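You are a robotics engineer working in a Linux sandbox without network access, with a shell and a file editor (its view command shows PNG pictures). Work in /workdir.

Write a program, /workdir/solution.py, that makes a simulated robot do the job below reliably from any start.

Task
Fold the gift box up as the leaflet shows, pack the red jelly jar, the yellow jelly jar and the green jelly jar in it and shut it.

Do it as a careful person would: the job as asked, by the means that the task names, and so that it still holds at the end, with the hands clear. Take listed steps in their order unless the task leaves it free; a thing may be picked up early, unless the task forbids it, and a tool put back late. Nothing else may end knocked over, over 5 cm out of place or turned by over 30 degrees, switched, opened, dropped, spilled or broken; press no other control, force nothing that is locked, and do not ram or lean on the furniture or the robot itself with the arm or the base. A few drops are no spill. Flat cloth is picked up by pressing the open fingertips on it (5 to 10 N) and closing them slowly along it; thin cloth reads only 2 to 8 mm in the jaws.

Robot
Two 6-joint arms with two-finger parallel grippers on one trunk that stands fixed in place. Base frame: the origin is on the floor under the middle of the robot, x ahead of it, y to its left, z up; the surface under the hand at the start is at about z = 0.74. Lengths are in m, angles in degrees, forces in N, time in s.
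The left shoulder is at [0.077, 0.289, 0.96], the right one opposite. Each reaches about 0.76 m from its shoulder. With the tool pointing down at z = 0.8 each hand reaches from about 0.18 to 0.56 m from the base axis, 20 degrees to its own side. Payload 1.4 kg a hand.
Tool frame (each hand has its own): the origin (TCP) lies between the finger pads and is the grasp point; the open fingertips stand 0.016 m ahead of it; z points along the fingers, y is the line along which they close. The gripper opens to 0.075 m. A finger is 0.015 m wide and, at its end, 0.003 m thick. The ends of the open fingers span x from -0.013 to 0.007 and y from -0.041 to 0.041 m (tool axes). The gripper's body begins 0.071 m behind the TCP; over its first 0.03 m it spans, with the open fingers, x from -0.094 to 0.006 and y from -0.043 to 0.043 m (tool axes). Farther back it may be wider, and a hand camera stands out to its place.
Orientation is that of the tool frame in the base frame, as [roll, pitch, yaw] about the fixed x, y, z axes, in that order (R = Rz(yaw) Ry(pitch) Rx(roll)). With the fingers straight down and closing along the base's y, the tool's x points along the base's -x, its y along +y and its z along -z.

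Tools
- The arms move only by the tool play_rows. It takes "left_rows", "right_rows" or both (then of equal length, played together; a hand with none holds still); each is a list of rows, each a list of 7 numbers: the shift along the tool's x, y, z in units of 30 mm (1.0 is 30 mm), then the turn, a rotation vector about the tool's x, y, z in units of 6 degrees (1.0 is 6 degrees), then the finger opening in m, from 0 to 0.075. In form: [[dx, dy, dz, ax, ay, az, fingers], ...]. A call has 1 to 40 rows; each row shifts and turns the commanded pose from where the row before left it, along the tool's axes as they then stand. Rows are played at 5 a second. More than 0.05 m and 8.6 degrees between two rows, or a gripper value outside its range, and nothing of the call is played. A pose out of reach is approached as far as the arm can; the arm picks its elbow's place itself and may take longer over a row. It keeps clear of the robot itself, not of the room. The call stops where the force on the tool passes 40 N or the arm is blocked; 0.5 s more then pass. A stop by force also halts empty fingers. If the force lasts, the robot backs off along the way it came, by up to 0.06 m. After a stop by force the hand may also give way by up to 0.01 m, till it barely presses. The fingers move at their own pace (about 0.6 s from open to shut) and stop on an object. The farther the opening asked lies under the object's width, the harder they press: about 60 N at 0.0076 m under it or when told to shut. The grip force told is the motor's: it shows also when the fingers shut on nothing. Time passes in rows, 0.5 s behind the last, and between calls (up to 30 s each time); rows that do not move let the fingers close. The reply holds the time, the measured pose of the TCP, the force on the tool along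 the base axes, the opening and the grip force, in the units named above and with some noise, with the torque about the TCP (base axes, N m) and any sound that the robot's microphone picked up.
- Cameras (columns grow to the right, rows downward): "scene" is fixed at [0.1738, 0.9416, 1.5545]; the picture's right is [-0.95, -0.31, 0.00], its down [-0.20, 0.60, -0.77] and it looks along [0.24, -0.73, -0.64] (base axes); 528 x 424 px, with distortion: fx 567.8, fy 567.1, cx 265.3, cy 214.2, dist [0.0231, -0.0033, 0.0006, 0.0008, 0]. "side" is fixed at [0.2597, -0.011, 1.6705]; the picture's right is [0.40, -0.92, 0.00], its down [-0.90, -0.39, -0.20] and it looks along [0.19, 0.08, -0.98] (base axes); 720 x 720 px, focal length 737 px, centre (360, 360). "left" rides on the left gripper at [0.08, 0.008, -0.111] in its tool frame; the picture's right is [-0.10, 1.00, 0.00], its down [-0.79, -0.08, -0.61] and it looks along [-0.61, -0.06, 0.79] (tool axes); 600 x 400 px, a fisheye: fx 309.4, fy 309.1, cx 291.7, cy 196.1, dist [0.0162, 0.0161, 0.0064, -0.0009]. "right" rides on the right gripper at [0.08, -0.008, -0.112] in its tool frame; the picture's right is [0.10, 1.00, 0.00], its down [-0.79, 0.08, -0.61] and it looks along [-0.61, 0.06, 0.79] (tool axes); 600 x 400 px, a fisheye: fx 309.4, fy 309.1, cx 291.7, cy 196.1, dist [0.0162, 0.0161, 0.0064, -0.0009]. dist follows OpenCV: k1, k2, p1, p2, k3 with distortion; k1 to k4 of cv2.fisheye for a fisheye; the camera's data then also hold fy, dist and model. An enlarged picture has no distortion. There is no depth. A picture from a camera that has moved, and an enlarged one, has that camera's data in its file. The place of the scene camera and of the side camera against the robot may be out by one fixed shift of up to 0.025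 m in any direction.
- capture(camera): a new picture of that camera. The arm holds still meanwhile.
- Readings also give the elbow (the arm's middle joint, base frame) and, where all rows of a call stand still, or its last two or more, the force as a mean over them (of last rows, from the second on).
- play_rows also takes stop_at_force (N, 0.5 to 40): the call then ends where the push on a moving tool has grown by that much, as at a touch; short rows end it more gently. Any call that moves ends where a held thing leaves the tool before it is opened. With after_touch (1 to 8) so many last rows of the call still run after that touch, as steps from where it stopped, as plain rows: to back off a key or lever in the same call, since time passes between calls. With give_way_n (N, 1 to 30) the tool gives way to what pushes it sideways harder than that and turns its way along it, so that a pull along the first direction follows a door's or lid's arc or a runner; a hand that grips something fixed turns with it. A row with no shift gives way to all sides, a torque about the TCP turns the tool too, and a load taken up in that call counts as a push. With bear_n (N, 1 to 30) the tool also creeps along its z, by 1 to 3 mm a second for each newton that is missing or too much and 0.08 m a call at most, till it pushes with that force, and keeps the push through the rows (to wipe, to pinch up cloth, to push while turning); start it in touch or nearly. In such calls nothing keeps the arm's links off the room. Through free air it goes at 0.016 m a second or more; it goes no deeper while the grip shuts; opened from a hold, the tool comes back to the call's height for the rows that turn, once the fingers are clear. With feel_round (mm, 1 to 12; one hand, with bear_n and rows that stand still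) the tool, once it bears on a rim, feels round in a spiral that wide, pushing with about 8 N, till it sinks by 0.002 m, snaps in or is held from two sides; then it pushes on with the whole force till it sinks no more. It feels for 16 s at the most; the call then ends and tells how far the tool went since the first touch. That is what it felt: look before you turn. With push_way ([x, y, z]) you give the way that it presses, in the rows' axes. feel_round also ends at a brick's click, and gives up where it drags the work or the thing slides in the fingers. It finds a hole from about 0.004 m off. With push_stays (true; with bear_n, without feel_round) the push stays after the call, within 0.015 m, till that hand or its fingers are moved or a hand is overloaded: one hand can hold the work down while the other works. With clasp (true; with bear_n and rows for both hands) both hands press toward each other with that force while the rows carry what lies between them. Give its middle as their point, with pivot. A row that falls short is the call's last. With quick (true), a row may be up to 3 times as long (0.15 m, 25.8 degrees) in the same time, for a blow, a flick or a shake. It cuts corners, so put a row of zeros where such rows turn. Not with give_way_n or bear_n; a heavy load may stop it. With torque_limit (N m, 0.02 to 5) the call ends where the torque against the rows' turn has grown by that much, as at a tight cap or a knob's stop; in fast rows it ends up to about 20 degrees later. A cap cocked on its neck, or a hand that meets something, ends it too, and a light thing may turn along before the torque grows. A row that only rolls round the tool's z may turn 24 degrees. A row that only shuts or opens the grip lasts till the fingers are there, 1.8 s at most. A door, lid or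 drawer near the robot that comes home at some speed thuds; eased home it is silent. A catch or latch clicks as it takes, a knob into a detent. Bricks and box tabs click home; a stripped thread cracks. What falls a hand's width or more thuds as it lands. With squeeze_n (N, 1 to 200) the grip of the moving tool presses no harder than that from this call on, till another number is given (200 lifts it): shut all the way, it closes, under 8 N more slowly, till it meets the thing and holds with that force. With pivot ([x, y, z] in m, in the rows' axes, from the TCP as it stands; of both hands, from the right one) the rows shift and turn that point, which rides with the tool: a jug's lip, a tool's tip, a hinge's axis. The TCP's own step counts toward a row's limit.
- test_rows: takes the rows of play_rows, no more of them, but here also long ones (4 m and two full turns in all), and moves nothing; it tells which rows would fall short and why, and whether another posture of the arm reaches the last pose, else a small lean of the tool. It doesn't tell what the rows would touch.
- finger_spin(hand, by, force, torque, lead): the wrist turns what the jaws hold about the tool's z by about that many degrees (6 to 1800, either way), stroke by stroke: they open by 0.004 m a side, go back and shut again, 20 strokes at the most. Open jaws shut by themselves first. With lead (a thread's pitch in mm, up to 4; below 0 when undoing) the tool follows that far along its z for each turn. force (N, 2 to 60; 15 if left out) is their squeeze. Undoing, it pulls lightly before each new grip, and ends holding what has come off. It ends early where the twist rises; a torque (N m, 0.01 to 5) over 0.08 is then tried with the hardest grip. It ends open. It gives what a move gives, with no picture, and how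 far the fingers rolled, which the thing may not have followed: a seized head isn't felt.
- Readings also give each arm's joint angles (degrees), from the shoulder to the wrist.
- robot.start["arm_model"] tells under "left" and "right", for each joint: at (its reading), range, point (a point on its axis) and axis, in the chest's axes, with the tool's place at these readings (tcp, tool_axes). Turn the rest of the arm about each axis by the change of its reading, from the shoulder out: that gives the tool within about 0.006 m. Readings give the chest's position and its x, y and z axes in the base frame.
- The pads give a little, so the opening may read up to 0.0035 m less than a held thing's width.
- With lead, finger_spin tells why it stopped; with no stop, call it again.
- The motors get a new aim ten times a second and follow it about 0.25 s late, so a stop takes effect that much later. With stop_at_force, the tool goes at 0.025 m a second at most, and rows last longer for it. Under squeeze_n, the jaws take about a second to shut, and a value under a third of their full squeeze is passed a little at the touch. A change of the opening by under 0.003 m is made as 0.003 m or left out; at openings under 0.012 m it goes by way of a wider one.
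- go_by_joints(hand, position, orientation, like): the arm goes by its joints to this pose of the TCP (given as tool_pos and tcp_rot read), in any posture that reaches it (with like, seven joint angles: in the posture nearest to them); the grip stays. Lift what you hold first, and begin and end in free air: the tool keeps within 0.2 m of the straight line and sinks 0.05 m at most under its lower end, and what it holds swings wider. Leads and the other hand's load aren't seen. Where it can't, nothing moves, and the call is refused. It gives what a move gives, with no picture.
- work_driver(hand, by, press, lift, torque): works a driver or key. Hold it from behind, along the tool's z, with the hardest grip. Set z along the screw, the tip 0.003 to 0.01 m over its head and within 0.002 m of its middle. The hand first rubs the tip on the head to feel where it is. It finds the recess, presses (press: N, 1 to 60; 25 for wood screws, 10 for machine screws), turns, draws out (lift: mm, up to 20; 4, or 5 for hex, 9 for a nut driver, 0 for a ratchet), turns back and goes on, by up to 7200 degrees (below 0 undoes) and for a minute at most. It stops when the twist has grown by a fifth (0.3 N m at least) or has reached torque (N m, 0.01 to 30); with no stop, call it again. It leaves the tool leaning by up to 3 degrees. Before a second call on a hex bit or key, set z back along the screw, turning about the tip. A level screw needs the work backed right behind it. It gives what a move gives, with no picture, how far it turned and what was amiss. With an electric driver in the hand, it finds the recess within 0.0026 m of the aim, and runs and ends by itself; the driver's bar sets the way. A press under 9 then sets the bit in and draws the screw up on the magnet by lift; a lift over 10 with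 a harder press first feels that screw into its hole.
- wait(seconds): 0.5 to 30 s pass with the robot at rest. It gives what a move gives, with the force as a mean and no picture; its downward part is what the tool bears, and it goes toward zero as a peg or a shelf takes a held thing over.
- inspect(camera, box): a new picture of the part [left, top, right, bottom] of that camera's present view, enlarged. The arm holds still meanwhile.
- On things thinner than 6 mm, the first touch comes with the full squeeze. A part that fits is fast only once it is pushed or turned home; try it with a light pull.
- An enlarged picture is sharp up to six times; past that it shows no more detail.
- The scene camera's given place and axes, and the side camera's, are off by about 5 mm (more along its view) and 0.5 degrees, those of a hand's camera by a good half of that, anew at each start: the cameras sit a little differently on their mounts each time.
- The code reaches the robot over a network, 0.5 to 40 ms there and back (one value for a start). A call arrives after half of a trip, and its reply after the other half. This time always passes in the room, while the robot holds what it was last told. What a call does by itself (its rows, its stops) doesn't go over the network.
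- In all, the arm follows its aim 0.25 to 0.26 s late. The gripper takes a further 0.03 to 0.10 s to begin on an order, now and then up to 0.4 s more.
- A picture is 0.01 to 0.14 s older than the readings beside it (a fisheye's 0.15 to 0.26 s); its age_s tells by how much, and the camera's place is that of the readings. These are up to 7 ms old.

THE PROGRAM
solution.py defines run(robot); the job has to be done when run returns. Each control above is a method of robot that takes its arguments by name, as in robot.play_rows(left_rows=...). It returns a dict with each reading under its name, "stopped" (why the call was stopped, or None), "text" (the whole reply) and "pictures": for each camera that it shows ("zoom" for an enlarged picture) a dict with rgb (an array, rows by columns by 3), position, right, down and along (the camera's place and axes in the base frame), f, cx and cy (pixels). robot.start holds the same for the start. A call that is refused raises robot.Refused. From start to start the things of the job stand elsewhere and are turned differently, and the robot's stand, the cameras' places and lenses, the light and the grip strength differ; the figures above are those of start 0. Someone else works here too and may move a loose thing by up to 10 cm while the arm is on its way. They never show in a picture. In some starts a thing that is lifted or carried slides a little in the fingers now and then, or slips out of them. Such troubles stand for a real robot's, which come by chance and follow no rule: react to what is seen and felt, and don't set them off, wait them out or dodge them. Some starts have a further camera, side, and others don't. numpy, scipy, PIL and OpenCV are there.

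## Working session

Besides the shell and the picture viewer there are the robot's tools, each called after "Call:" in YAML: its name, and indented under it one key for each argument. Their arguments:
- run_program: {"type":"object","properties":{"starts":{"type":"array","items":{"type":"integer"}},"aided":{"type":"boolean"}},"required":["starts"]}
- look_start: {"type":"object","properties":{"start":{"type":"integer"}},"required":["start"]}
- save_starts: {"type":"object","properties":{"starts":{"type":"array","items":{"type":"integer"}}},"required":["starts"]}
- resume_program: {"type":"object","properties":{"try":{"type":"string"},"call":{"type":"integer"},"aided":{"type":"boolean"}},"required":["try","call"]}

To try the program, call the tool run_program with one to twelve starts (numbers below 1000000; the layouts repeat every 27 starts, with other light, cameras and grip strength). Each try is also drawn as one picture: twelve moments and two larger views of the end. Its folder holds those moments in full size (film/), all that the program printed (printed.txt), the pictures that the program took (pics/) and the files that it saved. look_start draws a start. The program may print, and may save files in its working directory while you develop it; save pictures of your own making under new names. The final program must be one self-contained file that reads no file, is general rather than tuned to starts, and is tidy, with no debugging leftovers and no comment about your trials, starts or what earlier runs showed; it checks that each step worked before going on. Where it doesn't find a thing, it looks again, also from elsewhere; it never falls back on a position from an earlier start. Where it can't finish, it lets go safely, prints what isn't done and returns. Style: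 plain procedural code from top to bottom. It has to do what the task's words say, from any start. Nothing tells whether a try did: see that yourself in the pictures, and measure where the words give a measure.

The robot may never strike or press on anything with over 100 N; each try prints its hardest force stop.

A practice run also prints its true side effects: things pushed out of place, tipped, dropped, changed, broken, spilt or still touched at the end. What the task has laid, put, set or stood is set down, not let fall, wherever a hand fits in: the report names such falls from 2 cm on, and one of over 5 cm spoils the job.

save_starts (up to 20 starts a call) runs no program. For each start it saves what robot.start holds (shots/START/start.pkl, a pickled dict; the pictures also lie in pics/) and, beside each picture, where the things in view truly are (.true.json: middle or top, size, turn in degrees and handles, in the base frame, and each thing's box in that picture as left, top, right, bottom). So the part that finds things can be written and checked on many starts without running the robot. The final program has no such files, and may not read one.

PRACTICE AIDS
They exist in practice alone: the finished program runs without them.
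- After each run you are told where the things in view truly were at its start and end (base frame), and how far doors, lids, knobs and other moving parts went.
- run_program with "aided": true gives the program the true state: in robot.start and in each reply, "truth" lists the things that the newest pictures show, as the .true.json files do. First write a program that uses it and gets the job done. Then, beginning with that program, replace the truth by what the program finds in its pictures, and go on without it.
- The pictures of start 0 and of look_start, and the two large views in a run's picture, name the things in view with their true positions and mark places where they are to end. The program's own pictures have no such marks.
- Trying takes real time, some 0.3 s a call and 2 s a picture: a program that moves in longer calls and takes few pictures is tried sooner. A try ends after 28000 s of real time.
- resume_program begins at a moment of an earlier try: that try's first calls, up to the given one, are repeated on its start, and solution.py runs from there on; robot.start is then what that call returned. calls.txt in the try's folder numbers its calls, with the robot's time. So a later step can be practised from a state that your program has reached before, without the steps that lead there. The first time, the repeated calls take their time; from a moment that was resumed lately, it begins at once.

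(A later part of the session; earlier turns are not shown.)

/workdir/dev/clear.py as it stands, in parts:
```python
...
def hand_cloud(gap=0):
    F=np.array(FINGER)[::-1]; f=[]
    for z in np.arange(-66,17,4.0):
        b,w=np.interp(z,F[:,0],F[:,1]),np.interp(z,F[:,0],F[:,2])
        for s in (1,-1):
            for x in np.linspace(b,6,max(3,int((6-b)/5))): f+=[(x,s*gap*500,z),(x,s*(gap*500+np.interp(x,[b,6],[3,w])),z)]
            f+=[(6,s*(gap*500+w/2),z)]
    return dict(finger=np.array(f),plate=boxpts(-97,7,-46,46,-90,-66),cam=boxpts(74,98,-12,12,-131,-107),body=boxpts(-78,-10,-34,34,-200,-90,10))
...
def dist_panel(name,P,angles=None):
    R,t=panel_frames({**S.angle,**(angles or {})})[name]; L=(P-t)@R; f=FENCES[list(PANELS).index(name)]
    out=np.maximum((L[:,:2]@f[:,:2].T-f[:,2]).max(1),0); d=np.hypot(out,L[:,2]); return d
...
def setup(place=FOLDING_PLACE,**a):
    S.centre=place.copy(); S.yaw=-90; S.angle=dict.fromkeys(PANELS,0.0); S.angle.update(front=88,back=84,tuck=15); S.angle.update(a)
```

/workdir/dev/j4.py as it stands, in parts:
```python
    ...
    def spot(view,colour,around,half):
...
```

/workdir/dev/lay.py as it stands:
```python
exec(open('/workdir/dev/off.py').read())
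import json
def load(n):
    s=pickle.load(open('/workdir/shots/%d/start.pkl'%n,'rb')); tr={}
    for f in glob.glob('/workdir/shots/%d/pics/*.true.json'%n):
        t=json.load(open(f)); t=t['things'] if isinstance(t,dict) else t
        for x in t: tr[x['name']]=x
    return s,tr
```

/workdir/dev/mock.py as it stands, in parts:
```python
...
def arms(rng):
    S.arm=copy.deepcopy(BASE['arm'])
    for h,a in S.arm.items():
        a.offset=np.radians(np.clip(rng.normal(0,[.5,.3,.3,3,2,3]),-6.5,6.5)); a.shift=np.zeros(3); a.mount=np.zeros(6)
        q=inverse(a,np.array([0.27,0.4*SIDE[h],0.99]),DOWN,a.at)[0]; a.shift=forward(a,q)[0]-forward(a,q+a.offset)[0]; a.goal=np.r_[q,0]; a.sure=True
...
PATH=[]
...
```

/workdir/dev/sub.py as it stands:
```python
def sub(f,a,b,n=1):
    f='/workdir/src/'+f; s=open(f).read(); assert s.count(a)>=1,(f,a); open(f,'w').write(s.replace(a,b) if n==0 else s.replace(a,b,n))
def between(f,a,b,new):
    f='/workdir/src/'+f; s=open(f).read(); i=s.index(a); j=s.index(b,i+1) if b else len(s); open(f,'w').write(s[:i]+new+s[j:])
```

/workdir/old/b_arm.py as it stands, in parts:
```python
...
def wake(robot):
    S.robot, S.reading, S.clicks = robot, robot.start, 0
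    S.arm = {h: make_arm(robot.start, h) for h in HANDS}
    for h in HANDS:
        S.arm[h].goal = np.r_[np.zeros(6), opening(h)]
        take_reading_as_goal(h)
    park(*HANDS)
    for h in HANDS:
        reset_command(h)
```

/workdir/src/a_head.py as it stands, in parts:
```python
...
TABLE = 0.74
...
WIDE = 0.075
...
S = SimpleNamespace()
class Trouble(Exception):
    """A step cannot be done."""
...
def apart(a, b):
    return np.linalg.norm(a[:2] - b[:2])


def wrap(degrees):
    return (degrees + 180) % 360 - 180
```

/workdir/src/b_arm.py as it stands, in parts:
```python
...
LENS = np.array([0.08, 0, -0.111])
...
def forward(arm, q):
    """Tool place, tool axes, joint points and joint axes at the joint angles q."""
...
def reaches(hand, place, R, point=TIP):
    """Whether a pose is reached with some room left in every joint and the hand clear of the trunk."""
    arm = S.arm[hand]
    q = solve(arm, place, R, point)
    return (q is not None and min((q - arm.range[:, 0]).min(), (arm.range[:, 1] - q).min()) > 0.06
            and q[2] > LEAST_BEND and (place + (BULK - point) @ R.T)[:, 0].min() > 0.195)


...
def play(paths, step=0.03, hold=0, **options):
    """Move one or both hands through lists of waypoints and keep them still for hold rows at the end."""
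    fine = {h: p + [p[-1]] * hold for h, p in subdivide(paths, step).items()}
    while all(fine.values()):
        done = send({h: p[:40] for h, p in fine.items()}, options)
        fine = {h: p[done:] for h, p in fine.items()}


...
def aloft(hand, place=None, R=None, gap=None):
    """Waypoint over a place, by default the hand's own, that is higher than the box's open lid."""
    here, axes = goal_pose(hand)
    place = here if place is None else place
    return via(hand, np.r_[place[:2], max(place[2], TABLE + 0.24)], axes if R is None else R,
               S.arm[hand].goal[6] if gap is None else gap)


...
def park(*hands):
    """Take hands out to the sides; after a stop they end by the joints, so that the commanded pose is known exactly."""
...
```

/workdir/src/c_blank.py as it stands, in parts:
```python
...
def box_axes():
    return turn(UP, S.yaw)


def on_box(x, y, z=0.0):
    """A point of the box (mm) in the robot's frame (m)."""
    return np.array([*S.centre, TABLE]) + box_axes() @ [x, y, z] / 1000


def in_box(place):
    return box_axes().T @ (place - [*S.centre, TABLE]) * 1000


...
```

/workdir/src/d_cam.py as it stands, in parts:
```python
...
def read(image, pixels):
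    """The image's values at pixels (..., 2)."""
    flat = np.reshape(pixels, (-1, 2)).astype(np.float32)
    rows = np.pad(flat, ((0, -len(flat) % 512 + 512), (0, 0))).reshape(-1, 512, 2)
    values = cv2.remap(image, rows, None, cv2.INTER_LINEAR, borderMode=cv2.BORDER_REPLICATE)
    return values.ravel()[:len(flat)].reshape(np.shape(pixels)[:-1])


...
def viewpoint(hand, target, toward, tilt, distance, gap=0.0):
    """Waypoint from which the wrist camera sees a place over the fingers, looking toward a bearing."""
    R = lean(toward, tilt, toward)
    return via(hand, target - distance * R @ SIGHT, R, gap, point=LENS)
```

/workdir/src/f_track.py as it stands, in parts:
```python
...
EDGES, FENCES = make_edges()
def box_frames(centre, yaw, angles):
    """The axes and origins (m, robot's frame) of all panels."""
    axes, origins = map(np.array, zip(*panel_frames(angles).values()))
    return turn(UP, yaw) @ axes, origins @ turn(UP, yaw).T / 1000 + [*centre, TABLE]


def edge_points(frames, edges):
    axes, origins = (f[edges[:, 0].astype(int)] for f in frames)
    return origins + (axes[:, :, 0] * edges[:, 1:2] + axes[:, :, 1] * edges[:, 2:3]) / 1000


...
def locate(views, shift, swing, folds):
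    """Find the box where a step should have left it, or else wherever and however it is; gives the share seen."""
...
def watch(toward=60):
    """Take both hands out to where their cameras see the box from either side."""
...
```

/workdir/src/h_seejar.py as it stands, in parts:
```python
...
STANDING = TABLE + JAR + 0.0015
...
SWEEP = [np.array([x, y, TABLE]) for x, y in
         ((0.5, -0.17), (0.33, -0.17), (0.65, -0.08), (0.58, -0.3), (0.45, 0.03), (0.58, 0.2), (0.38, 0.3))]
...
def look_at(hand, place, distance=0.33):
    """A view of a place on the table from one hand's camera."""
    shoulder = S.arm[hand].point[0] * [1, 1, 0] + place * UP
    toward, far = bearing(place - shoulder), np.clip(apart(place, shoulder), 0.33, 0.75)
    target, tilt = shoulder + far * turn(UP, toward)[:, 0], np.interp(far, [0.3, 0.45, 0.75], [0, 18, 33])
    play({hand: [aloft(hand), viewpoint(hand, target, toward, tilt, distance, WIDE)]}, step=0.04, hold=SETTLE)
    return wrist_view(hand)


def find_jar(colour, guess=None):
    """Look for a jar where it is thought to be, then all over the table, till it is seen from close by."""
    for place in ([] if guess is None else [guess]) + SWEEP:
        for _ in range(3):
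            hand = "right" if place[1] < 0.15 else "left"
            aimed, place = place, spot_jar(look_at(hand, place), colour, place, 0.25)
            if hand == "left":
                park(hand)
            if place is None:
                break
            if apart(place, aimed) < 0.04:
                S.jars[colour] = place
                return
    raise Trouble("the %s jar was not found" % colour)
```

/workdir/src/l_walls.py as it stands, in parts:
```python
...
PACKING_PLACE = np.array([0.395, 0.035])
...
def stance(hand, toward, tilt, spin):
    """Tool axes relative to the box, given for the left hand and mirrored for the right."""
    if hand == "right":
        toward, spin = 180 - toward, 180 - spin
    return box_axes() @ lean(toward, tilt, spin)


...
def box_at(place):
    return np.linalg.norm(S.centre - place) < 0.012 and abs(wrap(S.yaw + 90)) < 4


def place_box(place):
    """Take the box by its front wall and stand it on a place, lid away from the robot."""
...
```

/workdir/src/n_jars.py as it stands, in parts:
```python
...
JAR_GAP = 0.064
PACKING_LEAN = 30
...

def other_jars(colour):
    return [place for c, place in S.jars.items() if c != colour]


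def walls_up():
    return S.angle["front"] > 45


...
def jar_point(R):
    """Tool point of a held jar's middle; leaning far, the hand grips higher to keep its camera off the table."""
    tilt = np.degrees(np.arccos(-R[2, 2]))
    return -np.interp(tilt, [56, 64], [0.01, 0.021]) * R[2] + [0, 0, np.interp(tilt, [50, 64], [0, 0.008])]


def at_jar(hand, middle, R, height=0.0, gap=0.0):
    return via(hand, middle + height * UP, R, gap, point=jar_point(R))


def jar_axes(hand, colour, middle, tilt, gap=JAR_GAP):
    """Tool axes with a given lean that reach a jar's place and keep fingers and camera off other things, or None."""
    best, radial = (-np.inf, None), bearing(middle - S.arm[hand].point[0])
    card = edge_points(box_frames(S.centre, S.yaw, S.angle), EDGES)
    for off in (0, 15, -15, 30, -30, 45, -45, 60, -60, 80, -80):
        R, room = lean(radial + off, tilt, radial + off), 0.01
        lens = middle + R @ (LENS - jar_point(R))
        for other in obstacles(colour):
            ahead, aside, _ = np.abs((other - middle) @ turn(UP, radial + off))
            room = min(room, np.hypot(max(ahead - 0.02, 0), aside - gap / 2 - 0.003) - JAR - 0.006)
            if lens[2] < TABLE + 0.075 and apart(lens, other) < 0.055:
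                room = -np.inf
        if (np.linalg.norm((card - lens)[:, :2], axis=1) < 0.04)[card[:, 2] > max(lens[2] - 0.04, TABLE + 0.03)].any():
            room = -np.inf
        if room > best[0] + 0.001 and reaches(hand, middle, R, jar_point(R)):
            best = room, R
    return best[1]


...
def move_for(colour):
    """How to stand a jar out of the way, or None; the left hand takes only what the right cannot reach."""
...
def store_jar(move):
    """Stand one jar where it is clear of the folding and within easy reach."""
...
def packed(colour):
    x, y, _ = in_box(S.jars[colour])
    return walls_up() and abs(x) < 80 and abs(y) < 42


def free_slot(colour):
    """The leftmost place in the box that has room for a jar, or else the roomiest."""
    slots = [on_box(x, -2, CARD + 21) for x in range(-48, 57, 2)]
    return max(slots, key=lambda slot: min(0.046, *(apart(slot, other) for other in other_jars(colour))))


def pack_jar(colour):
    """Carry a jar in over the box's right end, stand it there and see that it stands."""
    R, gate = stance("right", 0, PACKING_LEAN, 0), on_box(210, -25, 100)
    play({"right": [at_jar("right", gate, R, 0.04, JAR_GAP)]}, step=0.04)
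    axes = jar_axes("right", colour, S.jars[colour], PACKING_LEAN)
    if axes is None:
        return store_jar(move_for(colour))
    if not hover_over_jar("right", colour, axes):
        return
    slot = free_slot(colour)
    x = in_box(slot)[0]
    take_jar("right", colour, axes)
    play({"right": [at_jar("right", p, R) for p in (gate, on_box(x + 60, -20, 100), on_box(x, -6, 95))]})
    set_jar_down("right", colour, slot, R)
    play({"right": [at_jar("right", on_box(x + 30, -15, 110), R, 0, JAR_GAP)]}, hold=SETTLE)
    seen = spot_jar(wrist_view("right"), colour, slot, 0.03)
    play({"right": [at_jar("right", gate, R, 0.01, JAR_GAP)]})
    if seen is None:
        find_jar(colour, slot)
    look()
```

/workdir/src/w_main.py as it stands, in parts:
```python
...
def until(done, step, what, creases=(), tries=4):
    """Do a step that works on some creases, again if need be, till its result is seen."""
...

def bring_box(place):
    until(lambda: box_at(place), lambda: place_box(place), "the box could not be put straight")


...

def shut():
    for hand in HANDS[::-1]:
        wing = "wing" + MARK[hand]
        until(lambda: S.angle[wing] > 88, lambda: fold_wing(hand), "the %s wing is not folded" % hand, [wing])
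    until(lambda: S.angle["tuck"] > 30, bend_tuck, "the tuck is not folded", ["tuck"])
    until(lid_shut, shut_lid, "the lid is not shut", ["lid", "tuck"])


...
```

```bash
cd /workdir && cat src/l_walls.py && cat dev/sub.py && cat dev/mock.py && cat dev/clear.py
```

```text
# ---------------------------------------------------------------- the front and back walls
FOLDING_PLACE = np.array([0.422, 0.035])
EAR_PLACES = {"left": FOLDING_PLACE, "right": np.array([0.412, 0.085])}
PACKING_PLACE = np.array([0.395, 0.035])


def crimp(hand, panel, x, crease, edge):
    """Start a flap that lies flat: one fingertip presses behind its crease, the other takes its edge and rolls it up."""
    outward, width = box_axes()[:, 1] * np.sign(crease), abs(edge - crease) / 1000
    axis = np.cross(outward, UP)
    flat = lean(0, 0, wrap(2 * bearing(axis)) / 2)
    inner, R = finger(flat, WIDE + 0.002, outward), turn(axis, -np.degrees(CARD / 1000 / WIDE)) @ flat
    place = on_box(x, crease, CARD) - 0.011 * outward
    hover({hand: (place, R, inner)}, WIDE)
    place = land(hand, place, R, inner)
    play({hand: [aim(hand, place + R @ (TIP - inner), R, WIDE, -14 * UP)]}, step=0.004)
    grip(hand, width + 0.005, hold=5, squeeze_n=30)
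    inner = finger(flat, opening(hand) + 0.002, outward)
    place = where(hand, inner)[0]
    play({hand: [aim(hand, place, R, width + 0.005, -21 * UP, inner)]}, step=0.004, hold=1)
    play({hand: [aim(hand, place, turn(axis, a) @ flat, width - 0.003, -21 * UP, inner) for a in np.linspace(0, 35, 8)]},
         hold=5, squeeze_n=10)
    R = turn(axis, 35) @ flat
    play({hand: [via(hand, place + 0.003 * UP, R, width + 0.014, point=inner)]}, step=0.008, hold=3)
    play({hand: [via(hand, place + 0.07 * UP, R, width + 0.014, point=inner)]}, step=0.02)
    look(shift=0.015, folds={panel: (15, 0, 40)})


def hold_down(hand, x, y, R):
    """Press the base on the table with the closed fingertips."""
    point, place = corner(R, -UP), on_box(x, y, CARD)
    hover({hand: (place, R, point)})
    place = land(hand, place, R, point)
    play({hand: [aim(hand, place, R, 0, -16 * UP, point)]}, step=0.008)
    return place, R, point


def lift_off(hand, held, height):
    place, R, point = held
    play({hand: [aim(hand, place + h * UP, R, point=point) for h in (0, height)]}, step=0.012)


def pushing(hand, R, panel, x, y, angles, newtons=0.0, along=0.0):
    """Waypoint at which the closed fingertips push on the outer face of a panel, and along it toward its crease."""
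    place, Q = on_panel(panel, [x, y, -CARD / 2], angles)
    toward_crease = Q @ np.cross([*PANELS[panel][2], 0], UP)
    return aim(hand, place, R, 0, newtons * Q[:, 2] + along * toward_crease, corner(R, Q[:, 2]))


def sweep(hand, R, wall, x, stations, newtons, along=0.0, **options):
    """Push a wall through stations (angle, distance from its crease); newtons is the push 50 mm from the crease."""
    way = np.sign(PANELS[wall][1][1])
    play({hand: [pushing(hand, R, wall, x, way * (51 + r), {wall: a}, newtons * 50 / r, along)
                 for a, r in stations]}, **options)


def get_under(hand, R, x, y):
    """Slide the fingertips over the table under a raised edge."""
    point, outward = corner(R, -UP), np.sign(y)
    hover({hand: (on_box(x, y + 12 * outward), R, point)})
    play({hand: [aim(hand, on_box(x, y + d * outward), R, point=point) for d in (12, -12)]}, step=0.008)


def overbend(hand, R, wall, x, top):
    """Press a wall far over and keep it there a while, so that it stands upright once it has sprung back."""
    top = top if S.angle[wall] < 55 else 152
    sweep(hand, R, wall, x, [(140, 46)], 2.5, 4, step=0.008)
    sweep(hand, R, wall, x, [(top, 45)], top - 141, 4, step=0.008, hold=50)
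    sweep(hand, R, wall, x, [(140, 39), (130, 36), (120, 33)], 2, 3, step=0.01)
    sweep(hand, R, wall, x, [(105, 30), (90, 28), (70, 28)], 0.5, 1, step=0.012)
    withdraw(hand, 0.1)


def raise_back():
    held = hold_down("right", 44, -35, box_axes() @ lean(77, 43, -6))
    R, x, start = box_axes() @ lean(-90, 52), 5, S.angle["back"] - 8
    if start < 6:
        get_under("left", R, x, 260)
    else:
        sweep("left", R, "back", x, [(start, 250), (start, 194)], 0)
    sweep("left", R, "back", x, [(a, 194) for a in (6, *range(15, 130, 10)) if a > start], 2.5, step=0.025)
    sweep("left", R, "back", x, [(115, 194), (105, 194), (95, 192), (90, 170), (87, 130), (85, 90), (83, 55)], 1)
    sweep("left", R, "back", x, [(a, 53) for a in range(85, 125, 10)], 2.5, step=0.012)
    sweep("left", R, "back", x, [(127, 50), (131, 48)], 2.5, 4, step=0.01)
    lift_off("right", held, 0.004)
    withdraw("right", 0.13, -0.1 * box_axes()[:, 1])
    overbend("left", R, "back", x, 149)
    look(shift=0.05, swing=16, folds={"back": (86, 0, 110), "lid": (0, -20, 20), "tuck": (15, 0, 35),
                                      "back ear+": (0, -36, 12), "back ear-": (0, -36, 12)})


def raise_front():
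    round_lid = [via("left", on_box(-155, 130, 230), DOWN), via("left", on_box(-155, -35, 220), lean(0, 10)),
                 via("left", on_box(-50, -15, 95), lean(35, 20, -3))]
    play({"left": round_lid})
    held = hold_down("left", 45, 18, box_axes() @ lean(45, 20, -3))
    R, x = box_axes() @ lean(75, 52, -3), -60
    get_under("right", R, x, -107)
    sweep("right", R, "front", x, [(a, 50) for a in range(25, 135, 10)], 2.5, step=0.012)
    overbend("right", R, "front", x, 146)
    park("right")
    lift_off("left", held, 0.07)
    play({"left": round_lid[::-1]})
    look(shift=0.03, swing=10, folds={"front": (86, 0, 110), "back": (S.angle["back"], 65, 100),
                                      "front ear+": (-6, -48, 12), "front ear-": (-6, -48, 12)})


def stance(hand, toward, tilt, spin):
    """Tool axes relative to the box, given for the left hand and mirrored for the right."""
    if hand == "right":
        toward, spin = 180 - toward, 180 - spin
    return box_axes() @ lean(toward, tilt, spin)


def hold_front(hand):
    """Grip the front wall near the hand's own end, which draws the box to the grip; gives its place and axes on the box."""
    R = stance(hand, 0, 38, 0)
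    place = on_panel("front", [END[hand] * 58, -89, 0])[0]
    play({hand: [aloft(hand, place, R, 0.04)]}, step=0.04)
    hover({hand: (place + 0.03 * UP, R, TIP)}, 0.04, 0.05)
    move(hand, place, step=0.015)
    grip(hand, 0, hold=5, squeeze_n=50)
    if not 0.0005 < opening(hand) < 0.004:
        raise Trouble("the %s hand missed the front wall" % hand)
    _, y, z = in_box(where(hand)[0])
    S.centre = on_box(0, y + 51 + z / np.tan(np.radians(S.angle["front"] + 1)))[:2]
    return in_box(place), box_axes().T @ R


def release_front(hand):
    grip(hand, 0.035)
    move(hand, goal_pose(hand)[0] + 0.05 * UP)
    withdraw(hand, 0.08)


def box_at(place):
    return np.linalg.norm(S.centre - place) < 0.012 and abs(wrap(S.yaw + 90)) < 4


def place_box(place):
    """Take the box by its front wall and stand it on a place, lid away from the robot."""
    spot, axes = hold_front("left")
    start, yaw, swing = S.centre, S.yaw, wrap(-90 - S.yaw)
    way = []
    for t in np.linspace(0, 1, 2 + int(abs(swing) / 12)):
        bow = [0, 0.035 * np.sin(np.pi * t) * abs(swing) / 90]
        S.centre, S.yaw = start + (place - start) * t + bow, yaw + swing * t
        way.append(aim("left", on_box(*spot) + 0.003 * UP, box_axes() @ axes))
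    play({"left": way + [aim("left", on_box(*spot), box_axes() @ axes, push=-2 * UP)]}, step=0.02)
    release_front("left")
    look(shift=0.02, swing=10, folds=nearby("front", "back"))
def sub(f,a,b,n=1):
    f='/workdir/src/'+f; s=open(f).read(); assert s.count(a)>=1,(f,a); open(f,'w').write(s.replace(a,b) if n==0 else s.replace(a,b,n))
def between(f,a,b,new):
    f='/workdir/src/'+f; s=open(f).read(); i=s.index(a); j=s.index(b,i+1) if b else len(s); open(f,'w').write(s[:i]+new+s[j:])
exec(open('/workdir/dev/rec.py').read())
import traceback,copy,collections
np.set_printoptions(precision=3,suppress=True,linewidth=190)
BASE=pickle.load(open('/workdir/state/075_start12_470.pkl','rb'))
LOG=collections.defaultdict(lambda:[999,999,0,0]); FAIL=collections.Counter()
def who():
    return '/'.join('%s:%d'%(f.name,f.lineno) for f in traceback.extract_stack() if f.filename.startswith('/workdir/src') and f.name not in('play','move','line','<listcomp>','<dictcomp>','via','aim','until','<lambda>'))[-48:]
def arms(rng):
    S.arm=copy.deepcopy(BASE['arm'])
    for h,a in S.arm.items():
        a.offset=np.radians(np.clip(rng.normal(0,[.5,.3,.3,3,2,3]),-6.5,6.5)); a.shift=np.zeros(3); a.mount=np.zeros(6)
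        q=inverse(a,np.array([0.27,0.4*SIDE[h],0.99]),DOWN,a.at)[0]; a.shift=forward(a,q)[0]-forward(a,q+a.offset)[0]; a.goal=np.r_[q,0]; a.sure=True
_via=via
def via(hand,place,R,gap=0.0,push=(0,0,0),point=TIP):
    w=_via(hand,place,R,gap,push,point)
    if not np.any(push):
        a=S.arm[hand]; p,Q=forward(a,w[:6]+a.offset)[:2]; L=LOG[who()]
        L[2]=max(L[2],np.degrees(np.linalg.norm(rotvec(Q@R.T)))); L[3]=max(L[3],1000*np.linalg.norm(p+a.shift+Q@point-place))
    return w
PATH=[]
def play(paths,step=0.03,hold=0,**o):
    L=LOG[who()]
    for h,p in paths.items():
        a=S.arm[h]
        for w in p:
            L[0]=min(L[0],np.degrees(w[2])); L[1]=min(L[1],np.degrees(np.minimum(w[:6]-a.range[:,0],a.range[:,1]-w[:6]).min())); PATH.append((h,a.goal,w,who())); a.goal=w
def where(hand,point=TIP): return goal_pose(hand,point)
def land(hand,place,R,point=TIP): play({hand:[aim(hand,place,R,S.arm[hand].goal[6],point=point)]}); return place
def learn_sag(hand,share=0): pass
def force(hand): return np.zeros(3)
HOLD=[0.0015]
def opening(hand): return max(S.arm[hand].goal[6],HOLD[0])
def look(shift=0,swing=0,folds={}): S.angle.update({k:v[0] for k,v in folds.items()}); park(*HANDS)
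def report(elbow=30,room=2,dev=4):
    for k,L in LOG.items():
        if L[0]<elbow or L[1]<room or L[2]>dev or L[3]>3: print('%-50s elbow %3.0f room %4.1f dev %4.1f miss %.0f'%(k,*L))
    for k,v in FAIL.items(): print('FAIL',v,k)
def attempt(f,*a):
    try: f(*a)
    except Trouble as t:
        import sys
        FAIL['/'.join('%s:%d'%(f.name,f.lineno) for f in traceback.extract_tb(sys.exc_info()[2]) if f.filename.startswith('/workdir/src') and f.name not in('<listcomp>','aim'))+' '+str(t)[:24]]+=1; park(*HANDS)
exec(open('/workdir/dev/mock.py').read())
def boxpts(x0,x1,y0,y1,z0,z1,d=6):
    g=[np.linspace(a,b,max(2,int(abs(b-a)/d)+1)) for a,b in ((x0,x1),(y0,y1),(z0,z1))]
    P=np.stack(np.meshgrid(*g),-1).reshape(-1,3); return P[sum((P[:,i]==g[i][0])|(P[:,i]==g[i][-1]) for i in range(3))>=1]
def hand_cloud(gap=0):
    F=np.array(FINGER)[::-1]; f=[]
    for z in np.arange(-66,17,4.0):
        b,w=np.interp(z,F[:,0],F[:,1]),np.interp(z,F[:,0],F[:,2])
        for s in (1,-1):
            for x in np.linspace(b,6,max(3,int((6-b)/5))): f+=[(x,s*gap*500,z),(x,s*(gap*500+np.interp(x,[b,6],[3,w])),z)]
            f+=[(6,s*(gap*500+w/2),z)]
    return dict(finger=np.array(f),plate=boxpts(-97,7,-46,46,-90,-66),cam=boxpts(74,98,-12,12,-131,-107),body=boxpts(-78,-10,-34,34,-200,-90,10))
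CLOUD=hand_cloud()
def dist_panel(name,P,angles=None):
    R,t=panel_frames({**S.angle,**(angles or {})})[name]; L=(P-t)@R; f=FENCES[list(PANELS).index(name)]
    out=np.maximum((L[:,:2]@f[:,:2].T-f[:,2]).max(1),0); d=np.hypot(out,L[:,2]); return d
def cloud_box(p,R,part): return ((p+CLOUD[part]@R.T/1000)-[*S.centre,TABLE])@box_axes()*1000
def setup(place=FOLDING_PLACE,**a):
    S.centre=place.copy(); S.yaw=-90; S.angle=dict.fromkeys(PANELS,0.0); S.angle.update(front=88,back=84,tuck=15); S.angle.update(a)
```

```bash
cd /workdir && cat runs/127_start293/printed.txt | cut -c1-220 | head -70; ls runs | tail -8
```

```text
resumed 125_start293_474 883.9_261.3_404.0_995.1_273.2_-394.0_991.6 883.9_261.3_404.0_995.0_273.3_-393.8_991.5
{'red': array([ 0.58 , -0.185,  0.762]), 'yellow': array([ 0.592, -0.118,  0.762]), 'green': array([ 0.515, -0.185,  0.762])}
displace yellow [ 0.592 -0.118  0.761] [ 0.685 -0.1    0.761] 52 at hand False
displace green [ 0.515 -0.185  0.761] [ 0.45  -0.115  0.761] 30 at hand True
#31 jar green 0.04 seen [ 0.514 -0.188  0.759] true [ 0.516 -0.182  0.761] err [-2.4 -5.7] 0
#32 jar red 0.04 seen [ 0.579 -0.187  0.758] true [ 0.581 -0.182  0.761] err [-1.9 -5.9] 0
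#34 pack_jar bkE+=89 | c [402.  37.] -84.0 |  | err [-0.9  0.5] 0.1  sh 1.00 
      @518 t976
#35 jar yellow 0.04 seen None true [ 0.683 -0.093  0.761] err None 0
#38 jar yellow 0.04 seen [ 0.679 -0.097  0.761] true [ 0.683 -0.093  0.761] err [-3.6 -4.3] 0
Trying again, as the right hand missed the yellow jar.
#39 take_stock  | c [402.  37.] -84.0 |  | err [-0.3  0.7] 0.1  sh 1.00 
      @539 t1019
#40 jar yellow 0.04 seen None true [ 0.647 -0.181  0.761] err None 0
#42 jar yellow 0.25 seen [ 0.643 -0.189  0.762] true [ 0.647 -0.181  0.761] err [-4.6 -7.8] 0
#43 jar yellow 0.04 seen [ 0.643 -0.188  0.761] true [ 0.647 -0.181  0.761] err [-3.9 -7.3] 0
Trying again, as the yellow jar caught on something.
#44 take_stock  | c [453.  34.] -56.1 |  | err [-0.  -0.8] 0.0 bkE-+4 sh 0.92 
      @568 t1083
#45 jar yellow 0.04 seen [ 0.649 -0.192  0.761] true [ 0.653 -0.184  0.761] err [-4.1 -7.7] 0
#47 pack_jar  | c [448.  45.] -56.3 |  | err [ 0.6 -1. ] 0.1 bkE-+4 sh 0.98 
      @586 t1124
#48 jar green 0.04 seen None true [ 0.452 -0.112  0.761] err None 0
#53 pack_jar  | c [447.  45.] -56.3 |  | err [ 1.2 -0.4] 0.2 bkE-+4 sh 0.98 
      @611 t1178
NOT DONE: the right hand cannot reach [ 0.578 -0.011  0.857] ['fold_wing', 'fold_flap', 'at', 'pushing', 'aim']
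fr=90 bk=89 lid=-20 tuck=8 frE+=89 bkE+=89 wing+=-1 outer+=90 top+=89 inner+=91 frE-=89 bkE-=89 wing-=1 outer-=90 top-=90 inner-=90
cpu 10 real 185
                                                                                                                                                                                                                            
124_start275
124_start288
125_start290
125_start292
125_start293
126_start292
127_start293
128_start293
```

```bash
cd /workdir && cp -r src src_bak7 && grep -n "look_at\|S.jars\|packed(" src/*.py | cut -c1-170 && cat dev/rec.py | head -30
```

```text
src/b_arm.py:295:    S.robot, S.reading, S.clicks, S.jars, S.carried = robot, robot.start, 0, {}, None
src/f_track.py:175:    contents = {colour: in_box(S.jars[colour]) for colour in S.jars if packed(colour)}
src/f_track.py:178:            return S.jars.update({colour: on_box(*spot) for colour, spot in contents.items()})
src/g_cal.py:105:        return min(0.13, *(apart(place, jar) for jar in S.jars.values())) - 0.2 * apart(place, middle)
src/g_cal.py:130:            view = look_at(hand, np.array([0.44, y, TABLE]), 0.4)
src/h_seejar.py:65:def look_at(hand, place, distance=0.33):
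src/h_seejar.py:79:            aimed, place = place, spot_jar(look_at(hand, place), colour, place, 0.25)
src/h_seejar.py:85:                S.jars[colour] = place
src/n_jars.py:10:    return [place for c, place in S.jars.items() if c != colour]
src/n_jars.py:58:    guess = S.jars[colour]
src/n_jars.py:66:    S.jars[colour] = seen
src/n_jars.py:71:    middle = S.jars[colour]
src/n_jars.py:93:    S.carried, S.jars[colour] = None, middle
src/n_jars.py:102:    place = S.jars[colour]
src/n_jars.py:111:    for place in sorted(places, key=lambda p: apart(p, S.jars[colour])):
src/n_jars.py:119:    here = S.jars[colour]
src/n_jars.py:132:    return min(moves, key=lambda move: (-max(move.tilt, 40), apart(S.jars[move.colour], move.place)), default=None)
src/n_jars.py:147:def packed(colour):
src/n_jars.py:148:    x, y, _ = in_box(S.jars[colour])
src/n_jars.py:162:    axes = jar_axes("right", colour, S.jars[colour], PACKING_LEAN)
src/w_main.py:12:        play({hand: [at_jar(hand, place, R, 0.08) for place in (here, S.jars[colour])]})
src/w_main.py:13:        set_jar_down(hand, colour, S.jars[colour], R)
src/w_main.py:40:        find_jar(colour, S.jars[colour])
src/w_main.py:66:        find_jar(colour, S.jars[colour])
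src/w_main.py:126:        until(lambda: packed(colour), lambda: pack_jar(colour), "the %s jar is not packed" % colour, tries=8)
exec(open('/workdir/dev/lay.py').read())
def unpack(v):
    v=dict(v); v['rgb']=cv2.imdecode(v.pop('png'),1)
    if 'mask' in v: v['free']=cv2.imdecode(v.pop('mask'),0).astype(np.float32)
    elif 'seat' in v:
        R=camera_axes(v)@v['seat'][1].T; v['free']=free_of_gripper(v,v['position']-R@v['seat'][0],R,GAP)
    return develop(v)
GAP=0.0
def rec(path):
    d=pickle.load(open(path,'rb')); d['views']=[unpack(v) for v in d['views']]; return d
def find(run,n): return glob.glob('/workdir/runs/%s*/rec_%03d_*.pkl'%(run,n))[0]
def setstate(st): S.centre=np.array(st['centre']).copy(); S.yaw=st['yaw']; S.angle=dict(st['angle'])
def draw(view,states,scale=1.0,gain=True):
    im=view['rgb'][...,::-1].astype(np.float32); im=(255*np.clip(im/max(60,np.percentile(im,99.5)),0,1)**0.8).astype(np.uint8)
    im[cv2.Canny(np.uint8(view['free']*255),50,100)>0]=(255,0,255)
    im=cv2.resize(im,None,fx=scale,fy=scale,interpolation=cv2.INTER_CUBIC)
    for st,col in states:
        fr=box_frames(st['centre'],st['yaw'],st['angle']); e,t,s=visible_edges(view,fr)
        px,z=project(view,edge_points(fr,e))
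        for (u,v),sd in zip(px,s):
            if abs(u)<5000 and abs(v)<5000: cv2.circle(im,(int((u+.5)*scale),int((v+.5)*scale)),1,col if sd else (col[0]//2+100,col[1]//2,col[2]//2+100),-1)
    return im
def now(): return dict(centre=S.centre.copy(),yaw=S.yaw,angle=dict(S.angle))
```

```bash
cd /workdir && cat src/g_cal.py
```

```text
# ---------------------------------------------------------------- calibrating the arms on the flat blank
CALIBRATION_SPREAD = np.r_[0.02, 0.01, 0.01, 0.05, 0.05, 0.05, [0.04] * 3, [0.004] * 3, [0.005] * 3]


def align_camera(view, shift, swing):
    """Place a camera by the flat blank; gives the view so placed, that pose's precision and the share of outline seen."""
    centre, yaw = S.centre, S.yaw
    search_pose([view], shift, shift, swing)
    back = turn(UP, yaw - S.yaw)
    view = placed(view, [*centre, 0] + back @ (view["position"] - [*S.centre, 0]), back @ camera_axes(view))
    S.centre, S.yaw = centre, yaw
    eye, frames = view["position"], box_frames(centre, yaw, {})
    edges, tangents, sides = visible_edges(view, frames)
    points = edge_points(frames, edges)

    def points_at(x):
        return eye + (points - eye - x[:3]) @ rotmat(x[3:])

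    x, precision, _ = snap(lambda x: [(view, points_at, tangents, sides)], np.repeat([0.01, 0.05], 3),
                           reach=20, play_px=0.01)
    view = nudged(view, x)
    return view, precision, outline_share([view])


def survey_poses(hand, count):
    """Varied reachable poses from which the wrist camera sees the flat blank, in an order of short ways."""
    arm, side, poses = S.arm[hand], SIDE[hand], []
    rng = np.random.default_rng(1)
    for _ in range(3000):
        toward = rng.uniform(-180, 180) if len(poses) % 2 else -side * rng.uniform(0, 100)
        R = lean(toward, rng.uniform(0, 50), -side * rng.uniform(-40, 110))
        sight = R @ [-0.45, 0, 0.89]
        p = on_box(rng.uniform(-100, 100), rng.uniform(-60, 100)) - sight * rng.uniform(0.22, 0.34) - R @ LENS
        ends = np.vstack([p, p + BULK @ R.T])
        if ends[:, 2].min() < 0.85 or sight[2] > -0.6 or ends[:, 0].min() < 0.22 or ends[:, 0].max() > 0.6 \
                or side * p[1] < -0.15 or not reaches(hand, p, R, TCP):
            continue
        q = solve(arm, p, R, TCP)
        if q[2] > 1.5 * LEAST_BEND:
            poses.append(q)
        if len(poses) == count:
            break
    ordered = [arm.goal[:6]]
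    while poses:
        ordered.append(poses.pop(int(np.argmin([np.abs(q - ordered[-1]).max() for q in poses]))))
    return ordered[1:]


def fit_arm(arm, touches=()):
    """Set the joint offsets, base shift and camera mount that explain the arm's sightings and touches; gives the misfit."""
    def misfit(x):
        out = []
        for view, weight in arm.sightings:
            p, R = wrist_camera(arm, view["q"], view["seat"], x[:6], x[6:9], x[9:])
            out.append(weight @ np.r_[p - view["position"], rotvec(R @ camera_axes(view).T)])
        for q, point, height in touches:
            p, R = forward(arm, q + x[:6])[:2]
            out.append([((p + x[6:9] + R @ point)[2] - height) / 0.0006])
        return np.concatenate(out + [x / CALIBRATION_SPREAD])

    fit = least_squares(misfit, np.r_[arm.offset, arm.shift, arm.mount], x_scale=CALIBRATION_SPREAD,
                        loss="soft_l1", f_scale=2.0, ftol=1e-4)
    arm.offset, arm.shift, arm.mount = fit.x[:6], fit.x[6:9], fit.x[9:]
    return np.percentile(np.sqrt(np.mean(fit.fun[:6 * len(arm.sightings)].reshape(-1, 6) ** 2, 1)), 80)


def calibrate(hand):
    """Look at the blank from many poses and learn where this arm truly is; False if the pictures don't agree."""
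    arm, misfit, misses = S.arm[hand], np.inf, 0
    arm.sightings = []
    for q in survey_poses(hand, 14):
        play({hand: [np.r_[q, 0.0]]}, step=0.04, hold=SETTLE)
        learn_sag(hand, 0.3)
        view, precision, share = align_camera(wrist_view(hand), *((0.06, 8) if len(arm.sightings) < 3 else (0.02, 3)))
        if share > 0.8:
            cover = np.linalg.inv(precision) + np.diag(np.repeat([0.0007, 0.0025], 3) ** 2)
            pose = {key: view[key] for key in ("position", "right", "down", "along", "q", "seat")}
            arm.sightings.append((pose, np.linalg.cholesky(np.linalg.inv(cover)).T))
            misfit = fit_arm(arm)
        misses += share <= 0.8
        if misses > 4:
            break
    park(hand)
    return misses <= 4 and misfit < 2


def touch_table(hand, place, R):
    """Lower the fingertips on to a place; gives the joint angles, the point that touches and its true height, or None."""
    point = corner(R, -UP)
    hover({hand: (place + 0.008 * UP, R, point)})
    free, touch = force(hand)[2], None
    for depth in np.arange(-0.006, 0.025, 0.004):
        play({hand: [aim(hand, place - depth * UP, R, point=point)]}, step=0.005, hold=2)
        if force(hand)[2] - free > 6 and where(hand, point)[0][2] > place[2] - depth + 0.002:
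            touch = link_angles(hand), point, place[2]
            break
    play({hand: [via(hand, place + height * UP, R, point=point) for height in (0.01, 0.05)]}, step=0.015)
    return touch


def feel_table(hand):
    """Pictures tell a hand's height less well than the rest, so feel for it at a place that is clear of the jars."""
    def merit(place):
        return min(0.13, *(apart(place, jar) for jar in S.jars.values())) - 0.2 * apart(place, middle)

    middle = np.array([0.42, 0.04 * SIDE[hand], TABLE])
    place = max((p for p in middle + grid(0.03, 0.15, 0.015) if abs(off_blank(p)) > 0.015), key=merit)
    place[2] += CARD / 1000 * (off_blank(place) < 0)
    toward = bearing(place - S.arm[hand].point[0])
    play({hand: [aloft(hand, place)]}, step=0.04)
    touches = [touch_table(hand, place, lean(toward, tilt, toward)) for tilt in (18, 38)]
    fit_arm(S.arm[hand], [touch for touch in touches if touch])
    park(hand)


def find_blank(view):
    """Search the whole table in one view for the flat blank; tells whether it is found."""
    S.centre, S.yaw = np.array([0.43, 0.08]), 0
    search_pose([view], 0.22, 0.3, 180)
    fit_box([view])
    return align_camera(view, 0.04, 4)[2] > 0.7


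def table_views():
    """Views of the whole table, each from another place."""
    yield develop(S.robot.start["pictures"]["scene"])
    for y in (0.08, 0.2, -0.05):
        for hand in HANDS:
            view = look_at(hand, np.array([0.44, y, TABLE]), 0.4)
            park(hand)
            yield view


def calibrate_both():
    """Calibrate both arms on the blank; their cameras must then agree on where it lies."""
    if not all(calibrate(hand) for hand in HANDS):
        return False
    drift = np.mean([S.arm[h].shift for h in HANDS], 0) * [1, 1, 0]
    S.centre = S.centre - drift[:2]
    for arm in S.arm.values():
        arm.shift = arm.shift - drift
        for pose, _ in arm.sightings:
            pose["position"] = pose["position"] - drift
    return locate(watch(), 0.015, 6, {}) > 0.8


def get_bearings():
    """Find the blank and learn from it where the arms truly are."""
    S.angle = dict.fromkeys(PANELS, 0.0)
    for view in table_views():
        try:
            if find_blank(view) and calibrate_both():
                return
        except Trouble as trouble:
            print("Trying again, as %s." % trouble)
            park(*HANDS)
        for arm in S.arm.values():
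            arm.offset, arm.shift, arm.mount = np.zeros(6), np.zeros(3), np.zeros(6)
    raise Trouble("the flat box was not found")
```

```bash
cd /workdir && cat > /tmp/e1.py <<'EOF'
exec(open('/workdir/dev/sub.py').read())
sub('b_arm.py','''    S.robot, S.reading, S.clicks, S.jars, S.carried = robot, robot.start, 0, {}, None
''','''    S.robot, S.reading, S.clicks = robot, robot.start, 0
    S.jars, S.packed, S.carried = {}, {}, None
''')
sub('f_track.py','''    contents = {colour: in_box(S.jars[colour]) for colour in S.jars if packed(colour)}
    for toward in (60, 40, 80):
        if locate(watch(toward), shift, swing, folds) > 0.65:
            return S.jars.update({colour: on_box(*spot) for colour, spot in contents.items()})
    raise Trouble("the box cannot be made out")
''','''    if not any(locate(watch(toward), shift, swing, folds) > 0.65 for toward in (60, 40, 80)):
        raise Trouble("the box cannot be made out")
''')
sub('h_seejar.py','''    """A view of a place on the table from one hand's camera."""
''','''    """A view of a place on the table from one hand's camera; from higher up once the lid stands."""
''')
sub('h_seejar.py','''    play({hand: [aloft(hand), viewpoint(hand, target, toward, tilt, distance, WIDE)]}''','''    if walls_up():
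        tilt, distance = min(tilt, 15), 0.42
    play({hand: [aloft(hand), viewpoint(hand, target, toward, tilt, distance, WIDE)]}''')
sub('h_seejar.py','''def find_jar(colour, guess=None):''','''def note_jar(colour, place):
    """Keep where a jar stands; for one inside the box also in the box's own measures, since it moves with the box."""
    S.jars[colour], spot = place, in_box(place)
    if walls_up() and abs(spot[0]) < 80 and abs(spot[1]) < 42:
        S.packed[colour] = spot


def find_jar(colour, guess=None):''')
sub('h_seejar.py','''    for place in ([] if guess is None else [guess]) + SWEEP:''','''    S.packed.pop(colour, None)
    for place in ([] if guess is None else [guess]) + SWEEP:''')
sub('h_seejar.py','''            if hand == "left":
                park(hand)''','''            if hand == "left" or walls_up():
                park(hand)''')
sub('h_seejar.py','''                S.jars[colour] = place
                return
''','''                return note_jar(colour, place)
''')
sub('n_jars.py','''    return [place for c, place in S.jars.items() if c != colour]''','''    return [on_box(*S.packed[c]) if c in S.packed else place for c, place in S.jars.items() if c != colour]''')
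sub('n_jars.py','''    S.carried, S.jars[colour] = None, middle
''','''    S.carried = None
    note_jar(colour, middle)
''')
between('n_jars.py','def packed(colour):','def free_slot','')
sub('w_main.py','''lambda: packed(colour)''','''lambda: colour in S.packed''')
sub('l_walls.py','''def box_at(place):
    return np.linalg.norm(S.centre - place) < 0.012 and abs(wrap(S.yaw + 90)) < 4''','''def box_at(place, slack=1):
    return np.linalg.norm(S.centre - place) < 0.012 * slack and abs(wrap(S.yaw + 90)) < 4 * slack''')
sub('w_main.py','''def bring_box(place):
    until(lambda: box_at(place), ''','''def bring_box(place, slack=1):
    until(lambda: box_at(place, slack), ''')
sub('w_main.py','''def shut():
''','''def shut():
    bring_box(PACKING_PLACE, 2)
''')
sub('n_jars.py','''    R, gate = stance("right", 0, PACKING_LEAN, 0), on_box(210, -25, 100)
''','''    if not box_at(PACKING_PLACE, 2):
        return place_box(PACKING_PLACE)
    R, gate = stance("right", 0, PACKING_LEAN, 0), on_box(210, -25, 100)
''')
EOF
python3 /tmp/e1.py && cat dev/lay.py | head -20 && cat > /tmp/cov.py <<'EOF'
exec(open('/workdir/dev/clear.py').read())
rng=np.random.default_rng(0); arms(rng)
for a in S.arm.values(): a.offset*=0.3; a.shift*=0.3
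S.packed={}; S.carried=None; S.clicks=0
def shutup():
    setup(PACKING_PLACE,front=90,back=89,lid=-20,tuck=10)
    for e in '+-': S.angle.update({'front ear'+e:89,'back ear'+e:89,'outer'+e:90,'top'+e:90,'inner'+e:90})
shutup()
CL={g:hand_cloud(g) for g in (0.04,0.064)}
def clear(w,hand='right'):
    a=S.arm[hand]; p,R=forward(a,w[:6]+a.offset)[:2]; p=p+a.shift
    C=CL[0.064 if w[6]>0.055 else 0.04]; best=(999,)
    for part,P in C.items():
        Q=((p+P[::3]@R.T/1000)-[*S.centre,TABLE])@box_axes()*1000
        for n in ('lid','tuck','wing+','outer+','back','front'):
            best=min(best,(dist_panel(n,Q).min(),part,n))
    return best
def path_clear():
    best=(999,)
    for h,a,b,who_ in PATH:
        n=int(np.abs(b-a)[:6].max()/0.06)+2
        for t in np.linspace(0,1,n)[1:]: best=min(best,(*clear(a+(b-a)*t,h),who_.split('/')[-1]))
    return best
def grasp_path(colour,axes):
    R, gate = stance("right", 0, PACKING_LEAN, 0), on_box(210, -25, 100)
    play({"right": [at_jar("right", gate, R, 0.04, JAR_GAP)]}); PATH.clear()
    g=S.jars[colour]
    play({'right':[at_jar('right', g - 0.04 * axes[:, 2], axes, h, JAR_GAP) for h in (0.1, -0.058 * axes[2, 2])]})
    play({'right':[at_jar('right',g,axes,h,JAR_GAP) for h in (0.045,0.02,0)]})
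    play({'right':[at_jar('right',g,axes,h) for h in (0,0.03,0.06)]})
if __name__=='__main__':
  for y in np.arange(-0.02,-0.29,-0.025):
    row=''
    for x in np.arange(0.42,0.70,0.025):
        p=np.array([x,y,STANDING]); S.jars={'red':p}; b=in_box(p)
        if abs(b[0])<112 and abs(b[1])<73: row+='    #   '; continue
        park('right'); ax=jar_axes('right','red',p,PACKING_LEAN); tag='h'
        if ax is None:
            m=move_for('red')
            if m is None: row+='   none '; continue
            ax=m.taking; tag='%d'%m.tilt
        grasp_path('red',ax)
        if tag=='h': play({"right": [at_jar("right", on_box(210, -25, 100), stance("right", 0, PACKING_LEAN, 0))]})
        else: play({'right': [at_jar('right', m.place, m.putting, h) for h in (0.06,0)]})
        c=path_clear(); row+=' %2s:%2d%s%s'%(tag,min(c[0],99),c[1][0] if c[0]<8 else ' ',c[2][0] if c[0]<8 else ' ')
    print('%6.3f'%y,row,flush=True)
EOF
cp /tmp/cov.py dev/cov.py; time python3 dev/cov.py
```

```text
exec(open('/workdir/dev/off.py').read())
import json
def load(n):
    s=pickle.load(open('/workdir/shots/%d/start.pkl'%n,'rb')); tr={}
    for f in glob.glob('/workdir/shots/%d/pics/*.true.json'%n):
        t=json.load(open(f)); t=t['things'] if isinstance(t,dict) else t
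        for x in t: tr[x['name']]=x
    return s,tr
-0.020     #       #     h: 0fl  h: 0ft  h: 0fl  h: 0fw  h: 0ft 38:18   38:19   45: 0cw 52: 9   56:12  
-0.045     #       #     h: 0fw  h: 0pt  h: 0fw  h: 0pt  h: 0fw  h: 3fw 38:19   38:11   45:18   52:18  
-0.070     #       #     h: 0pt  h: 0fl  h: 0fw  h: 0fw  h: 4fw  h:10   38:21   38:22   45:20   52:22  
-0.095   h: 0fw  h: 0fw  h: 0fw  h: 0fw  h: 0pw  h: 1fw  h:11    h:15    h:19   38:26   45:25   52:22  
-0.120   h:13    h: 0fw  h: 0pw  h: 0fw  h: 0fw  h: 8    h:18    h:22    h:25   38:31   38:36   45:28  
-0.145   h:20    h: 1fw  h: 0fw  h: 1fw  h: 2fw  h:15    h:28    h:30    h:31    h:32   38:40   45:28  
-0.170   h:29    h:13    h:19    h:25    h:24    h:26    h:37    h:38    h:38    h:37   38:49   45:28  
-0.195   h:46    h:39    h:44    h:48    h:46    h:48    h:48    h:46    h:44    h:42   38:54   45:50  
-0.220   h:69    h:67    h:68    h:64    h:61    h:57    h:55    h:54    h:51    h:50   38:59   45:57  
-0.245   h:88    h:79    h:76    h:74    h:69    h:66    h:62    h:59    h:57    h:53   38:63   38:63  
-0.270   h:90    h:88    h:82    h:78    h:78    h:72    h:69    h:65    h:63    h:59   38:63   38:63  
real	1m20.787s
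user	1m18.151s
sys	0m0.165s
```

```bash
cd /workdir && cat > /tmp/e2.py <<'EOF'
exec(open('/workdir/dev/sub.py').read())
sub('n_jars.py','''

def other_jars(colour):''','''HULL = np.array([LENS] + [[x, side * 0.04, z] for x, z in ((0, 0.01), (-0.03, -0.02), (-0.09, -0.075), (0, -0.06))
                          for side in (1, -1)])


def other_jars(colour):''')
sub('n_jars.py','''def jar_axes(hand, colour, middle, tilt, gap=JAR_GAP):''','''def card_in_the_way(points):
    """Whether card that stands up would be met by coming down from above to these points."""
    card = edge_points(box_frames(S.centre, S.yaw, S.angle), EDGES)
    high = card[:, 2] > np.maximum(points[:, 2:] - 0.03, TABLE + 0.04)
    return (high & (cdist(points[:, :2], card[:, :2]) < 0.032)).any()


def jar_axes(hand, colour, middle, tilt, gap=JAR_GAP):''')
sub('n_jars.py','''    card = edge_points(box_frames(S.centre, S.yaw, S.angle), EDGES)
    for off in''','''    for off in''')
sub('n_jars.py','''        lens = middle + R @ (LENS - jar_point(R))
''','''        hull = middle + (HULL - jar_point(R)) @ R.T
''')
sub('n_jars.py','''            if lens[2] < TABLE + 0.075 and apart(lens, other) < 0.055:''','''            if hull[0, 2] < TABLE + 0.075 and apart(hull[0], other) < 0.055:''')
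sub('n_jars.py','''        if (np.linalg.norm((card - lens)[:, :2], axis=1) < 0.04)[card[:, 2] > max(lens[2] - 0.04, TABLE + 0.03)].any():
            room = -np.inf
        if room > best[0] + 0.001 and reaches(''','''        if room > best[0] + 0.001 and not card_in_the_way(hull) and reaches(''')
sub('n_jars.py','''    if axes is None:
        return store_jar(move_for(colour))
''','''    if axes is None:
        if move_for(colour) is None:
            park("right")
            place_box(ASIDE_PLACE)
        return store_jar(move_for(colour))
''')
sub('l_walls.py','''PACKING_PLACE = np.array([0.395, 0.035])
''','''PACKING_PLACE = np.array([0.395, 0.035])
ASIDE_PLACE = np.array([0.395, 0.16])
''')
EOF
python3 /tmp/e2.py && time python3 dev/cov.py
```

```text
-0.020     #       #      none    none    none    none  45:21   38:18   38:19   45: 0cw 52: 9   56:12  
-0.045     #       #      none    none    none  20: 1ft  h: 0fw  h: 5fw 38:19   38:11   45:18   52:18  
-0.070     #       #      none    none    none    none   h: 4fw  h:10    h:14   38:22   45:20   52:22  
-0.095    none    none    none    none    none  20: 5ft  h:11    h:15    h:19   38:26   45:25   52:22  
-0.120  45:20   45:11   45:10     none  20:16    h: 8    h:18    h:22    h:25   38:31   38:36   45:28  
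-0.145   h:26    h: 9   38:16   38:18    h: 9    h:15    h:28    h:30    h:31    h:32   38:40   45:28  
-0.170   h:36    h:25    h:21    h:25    h:24    h:26    h:37    h:38    h:38    h:37   38:49   45:28  
-0.195   h:46    h:39    h:44    h:48    h:46    h:48    h:48    h:46    h:44    h:42   38:54   45:50  
-0.220   h:69    h:67    h:68    h:64    h:61    h:57    h:55    h:54    h:51    h:50   38:59   45:57  
-0.245   h:88    h:79    h:76    h:74    h:69    h:66    h:62    h:59    h:57    h:53   38:63   38:63  
-0.270   h:90    h:88    h:82    h:78    h:78    h:72    h:69    h:65    h:63    h:59   38:63   38:63  
real	1m14.804s
user	1m12.206s
sys	0m0.090s
```

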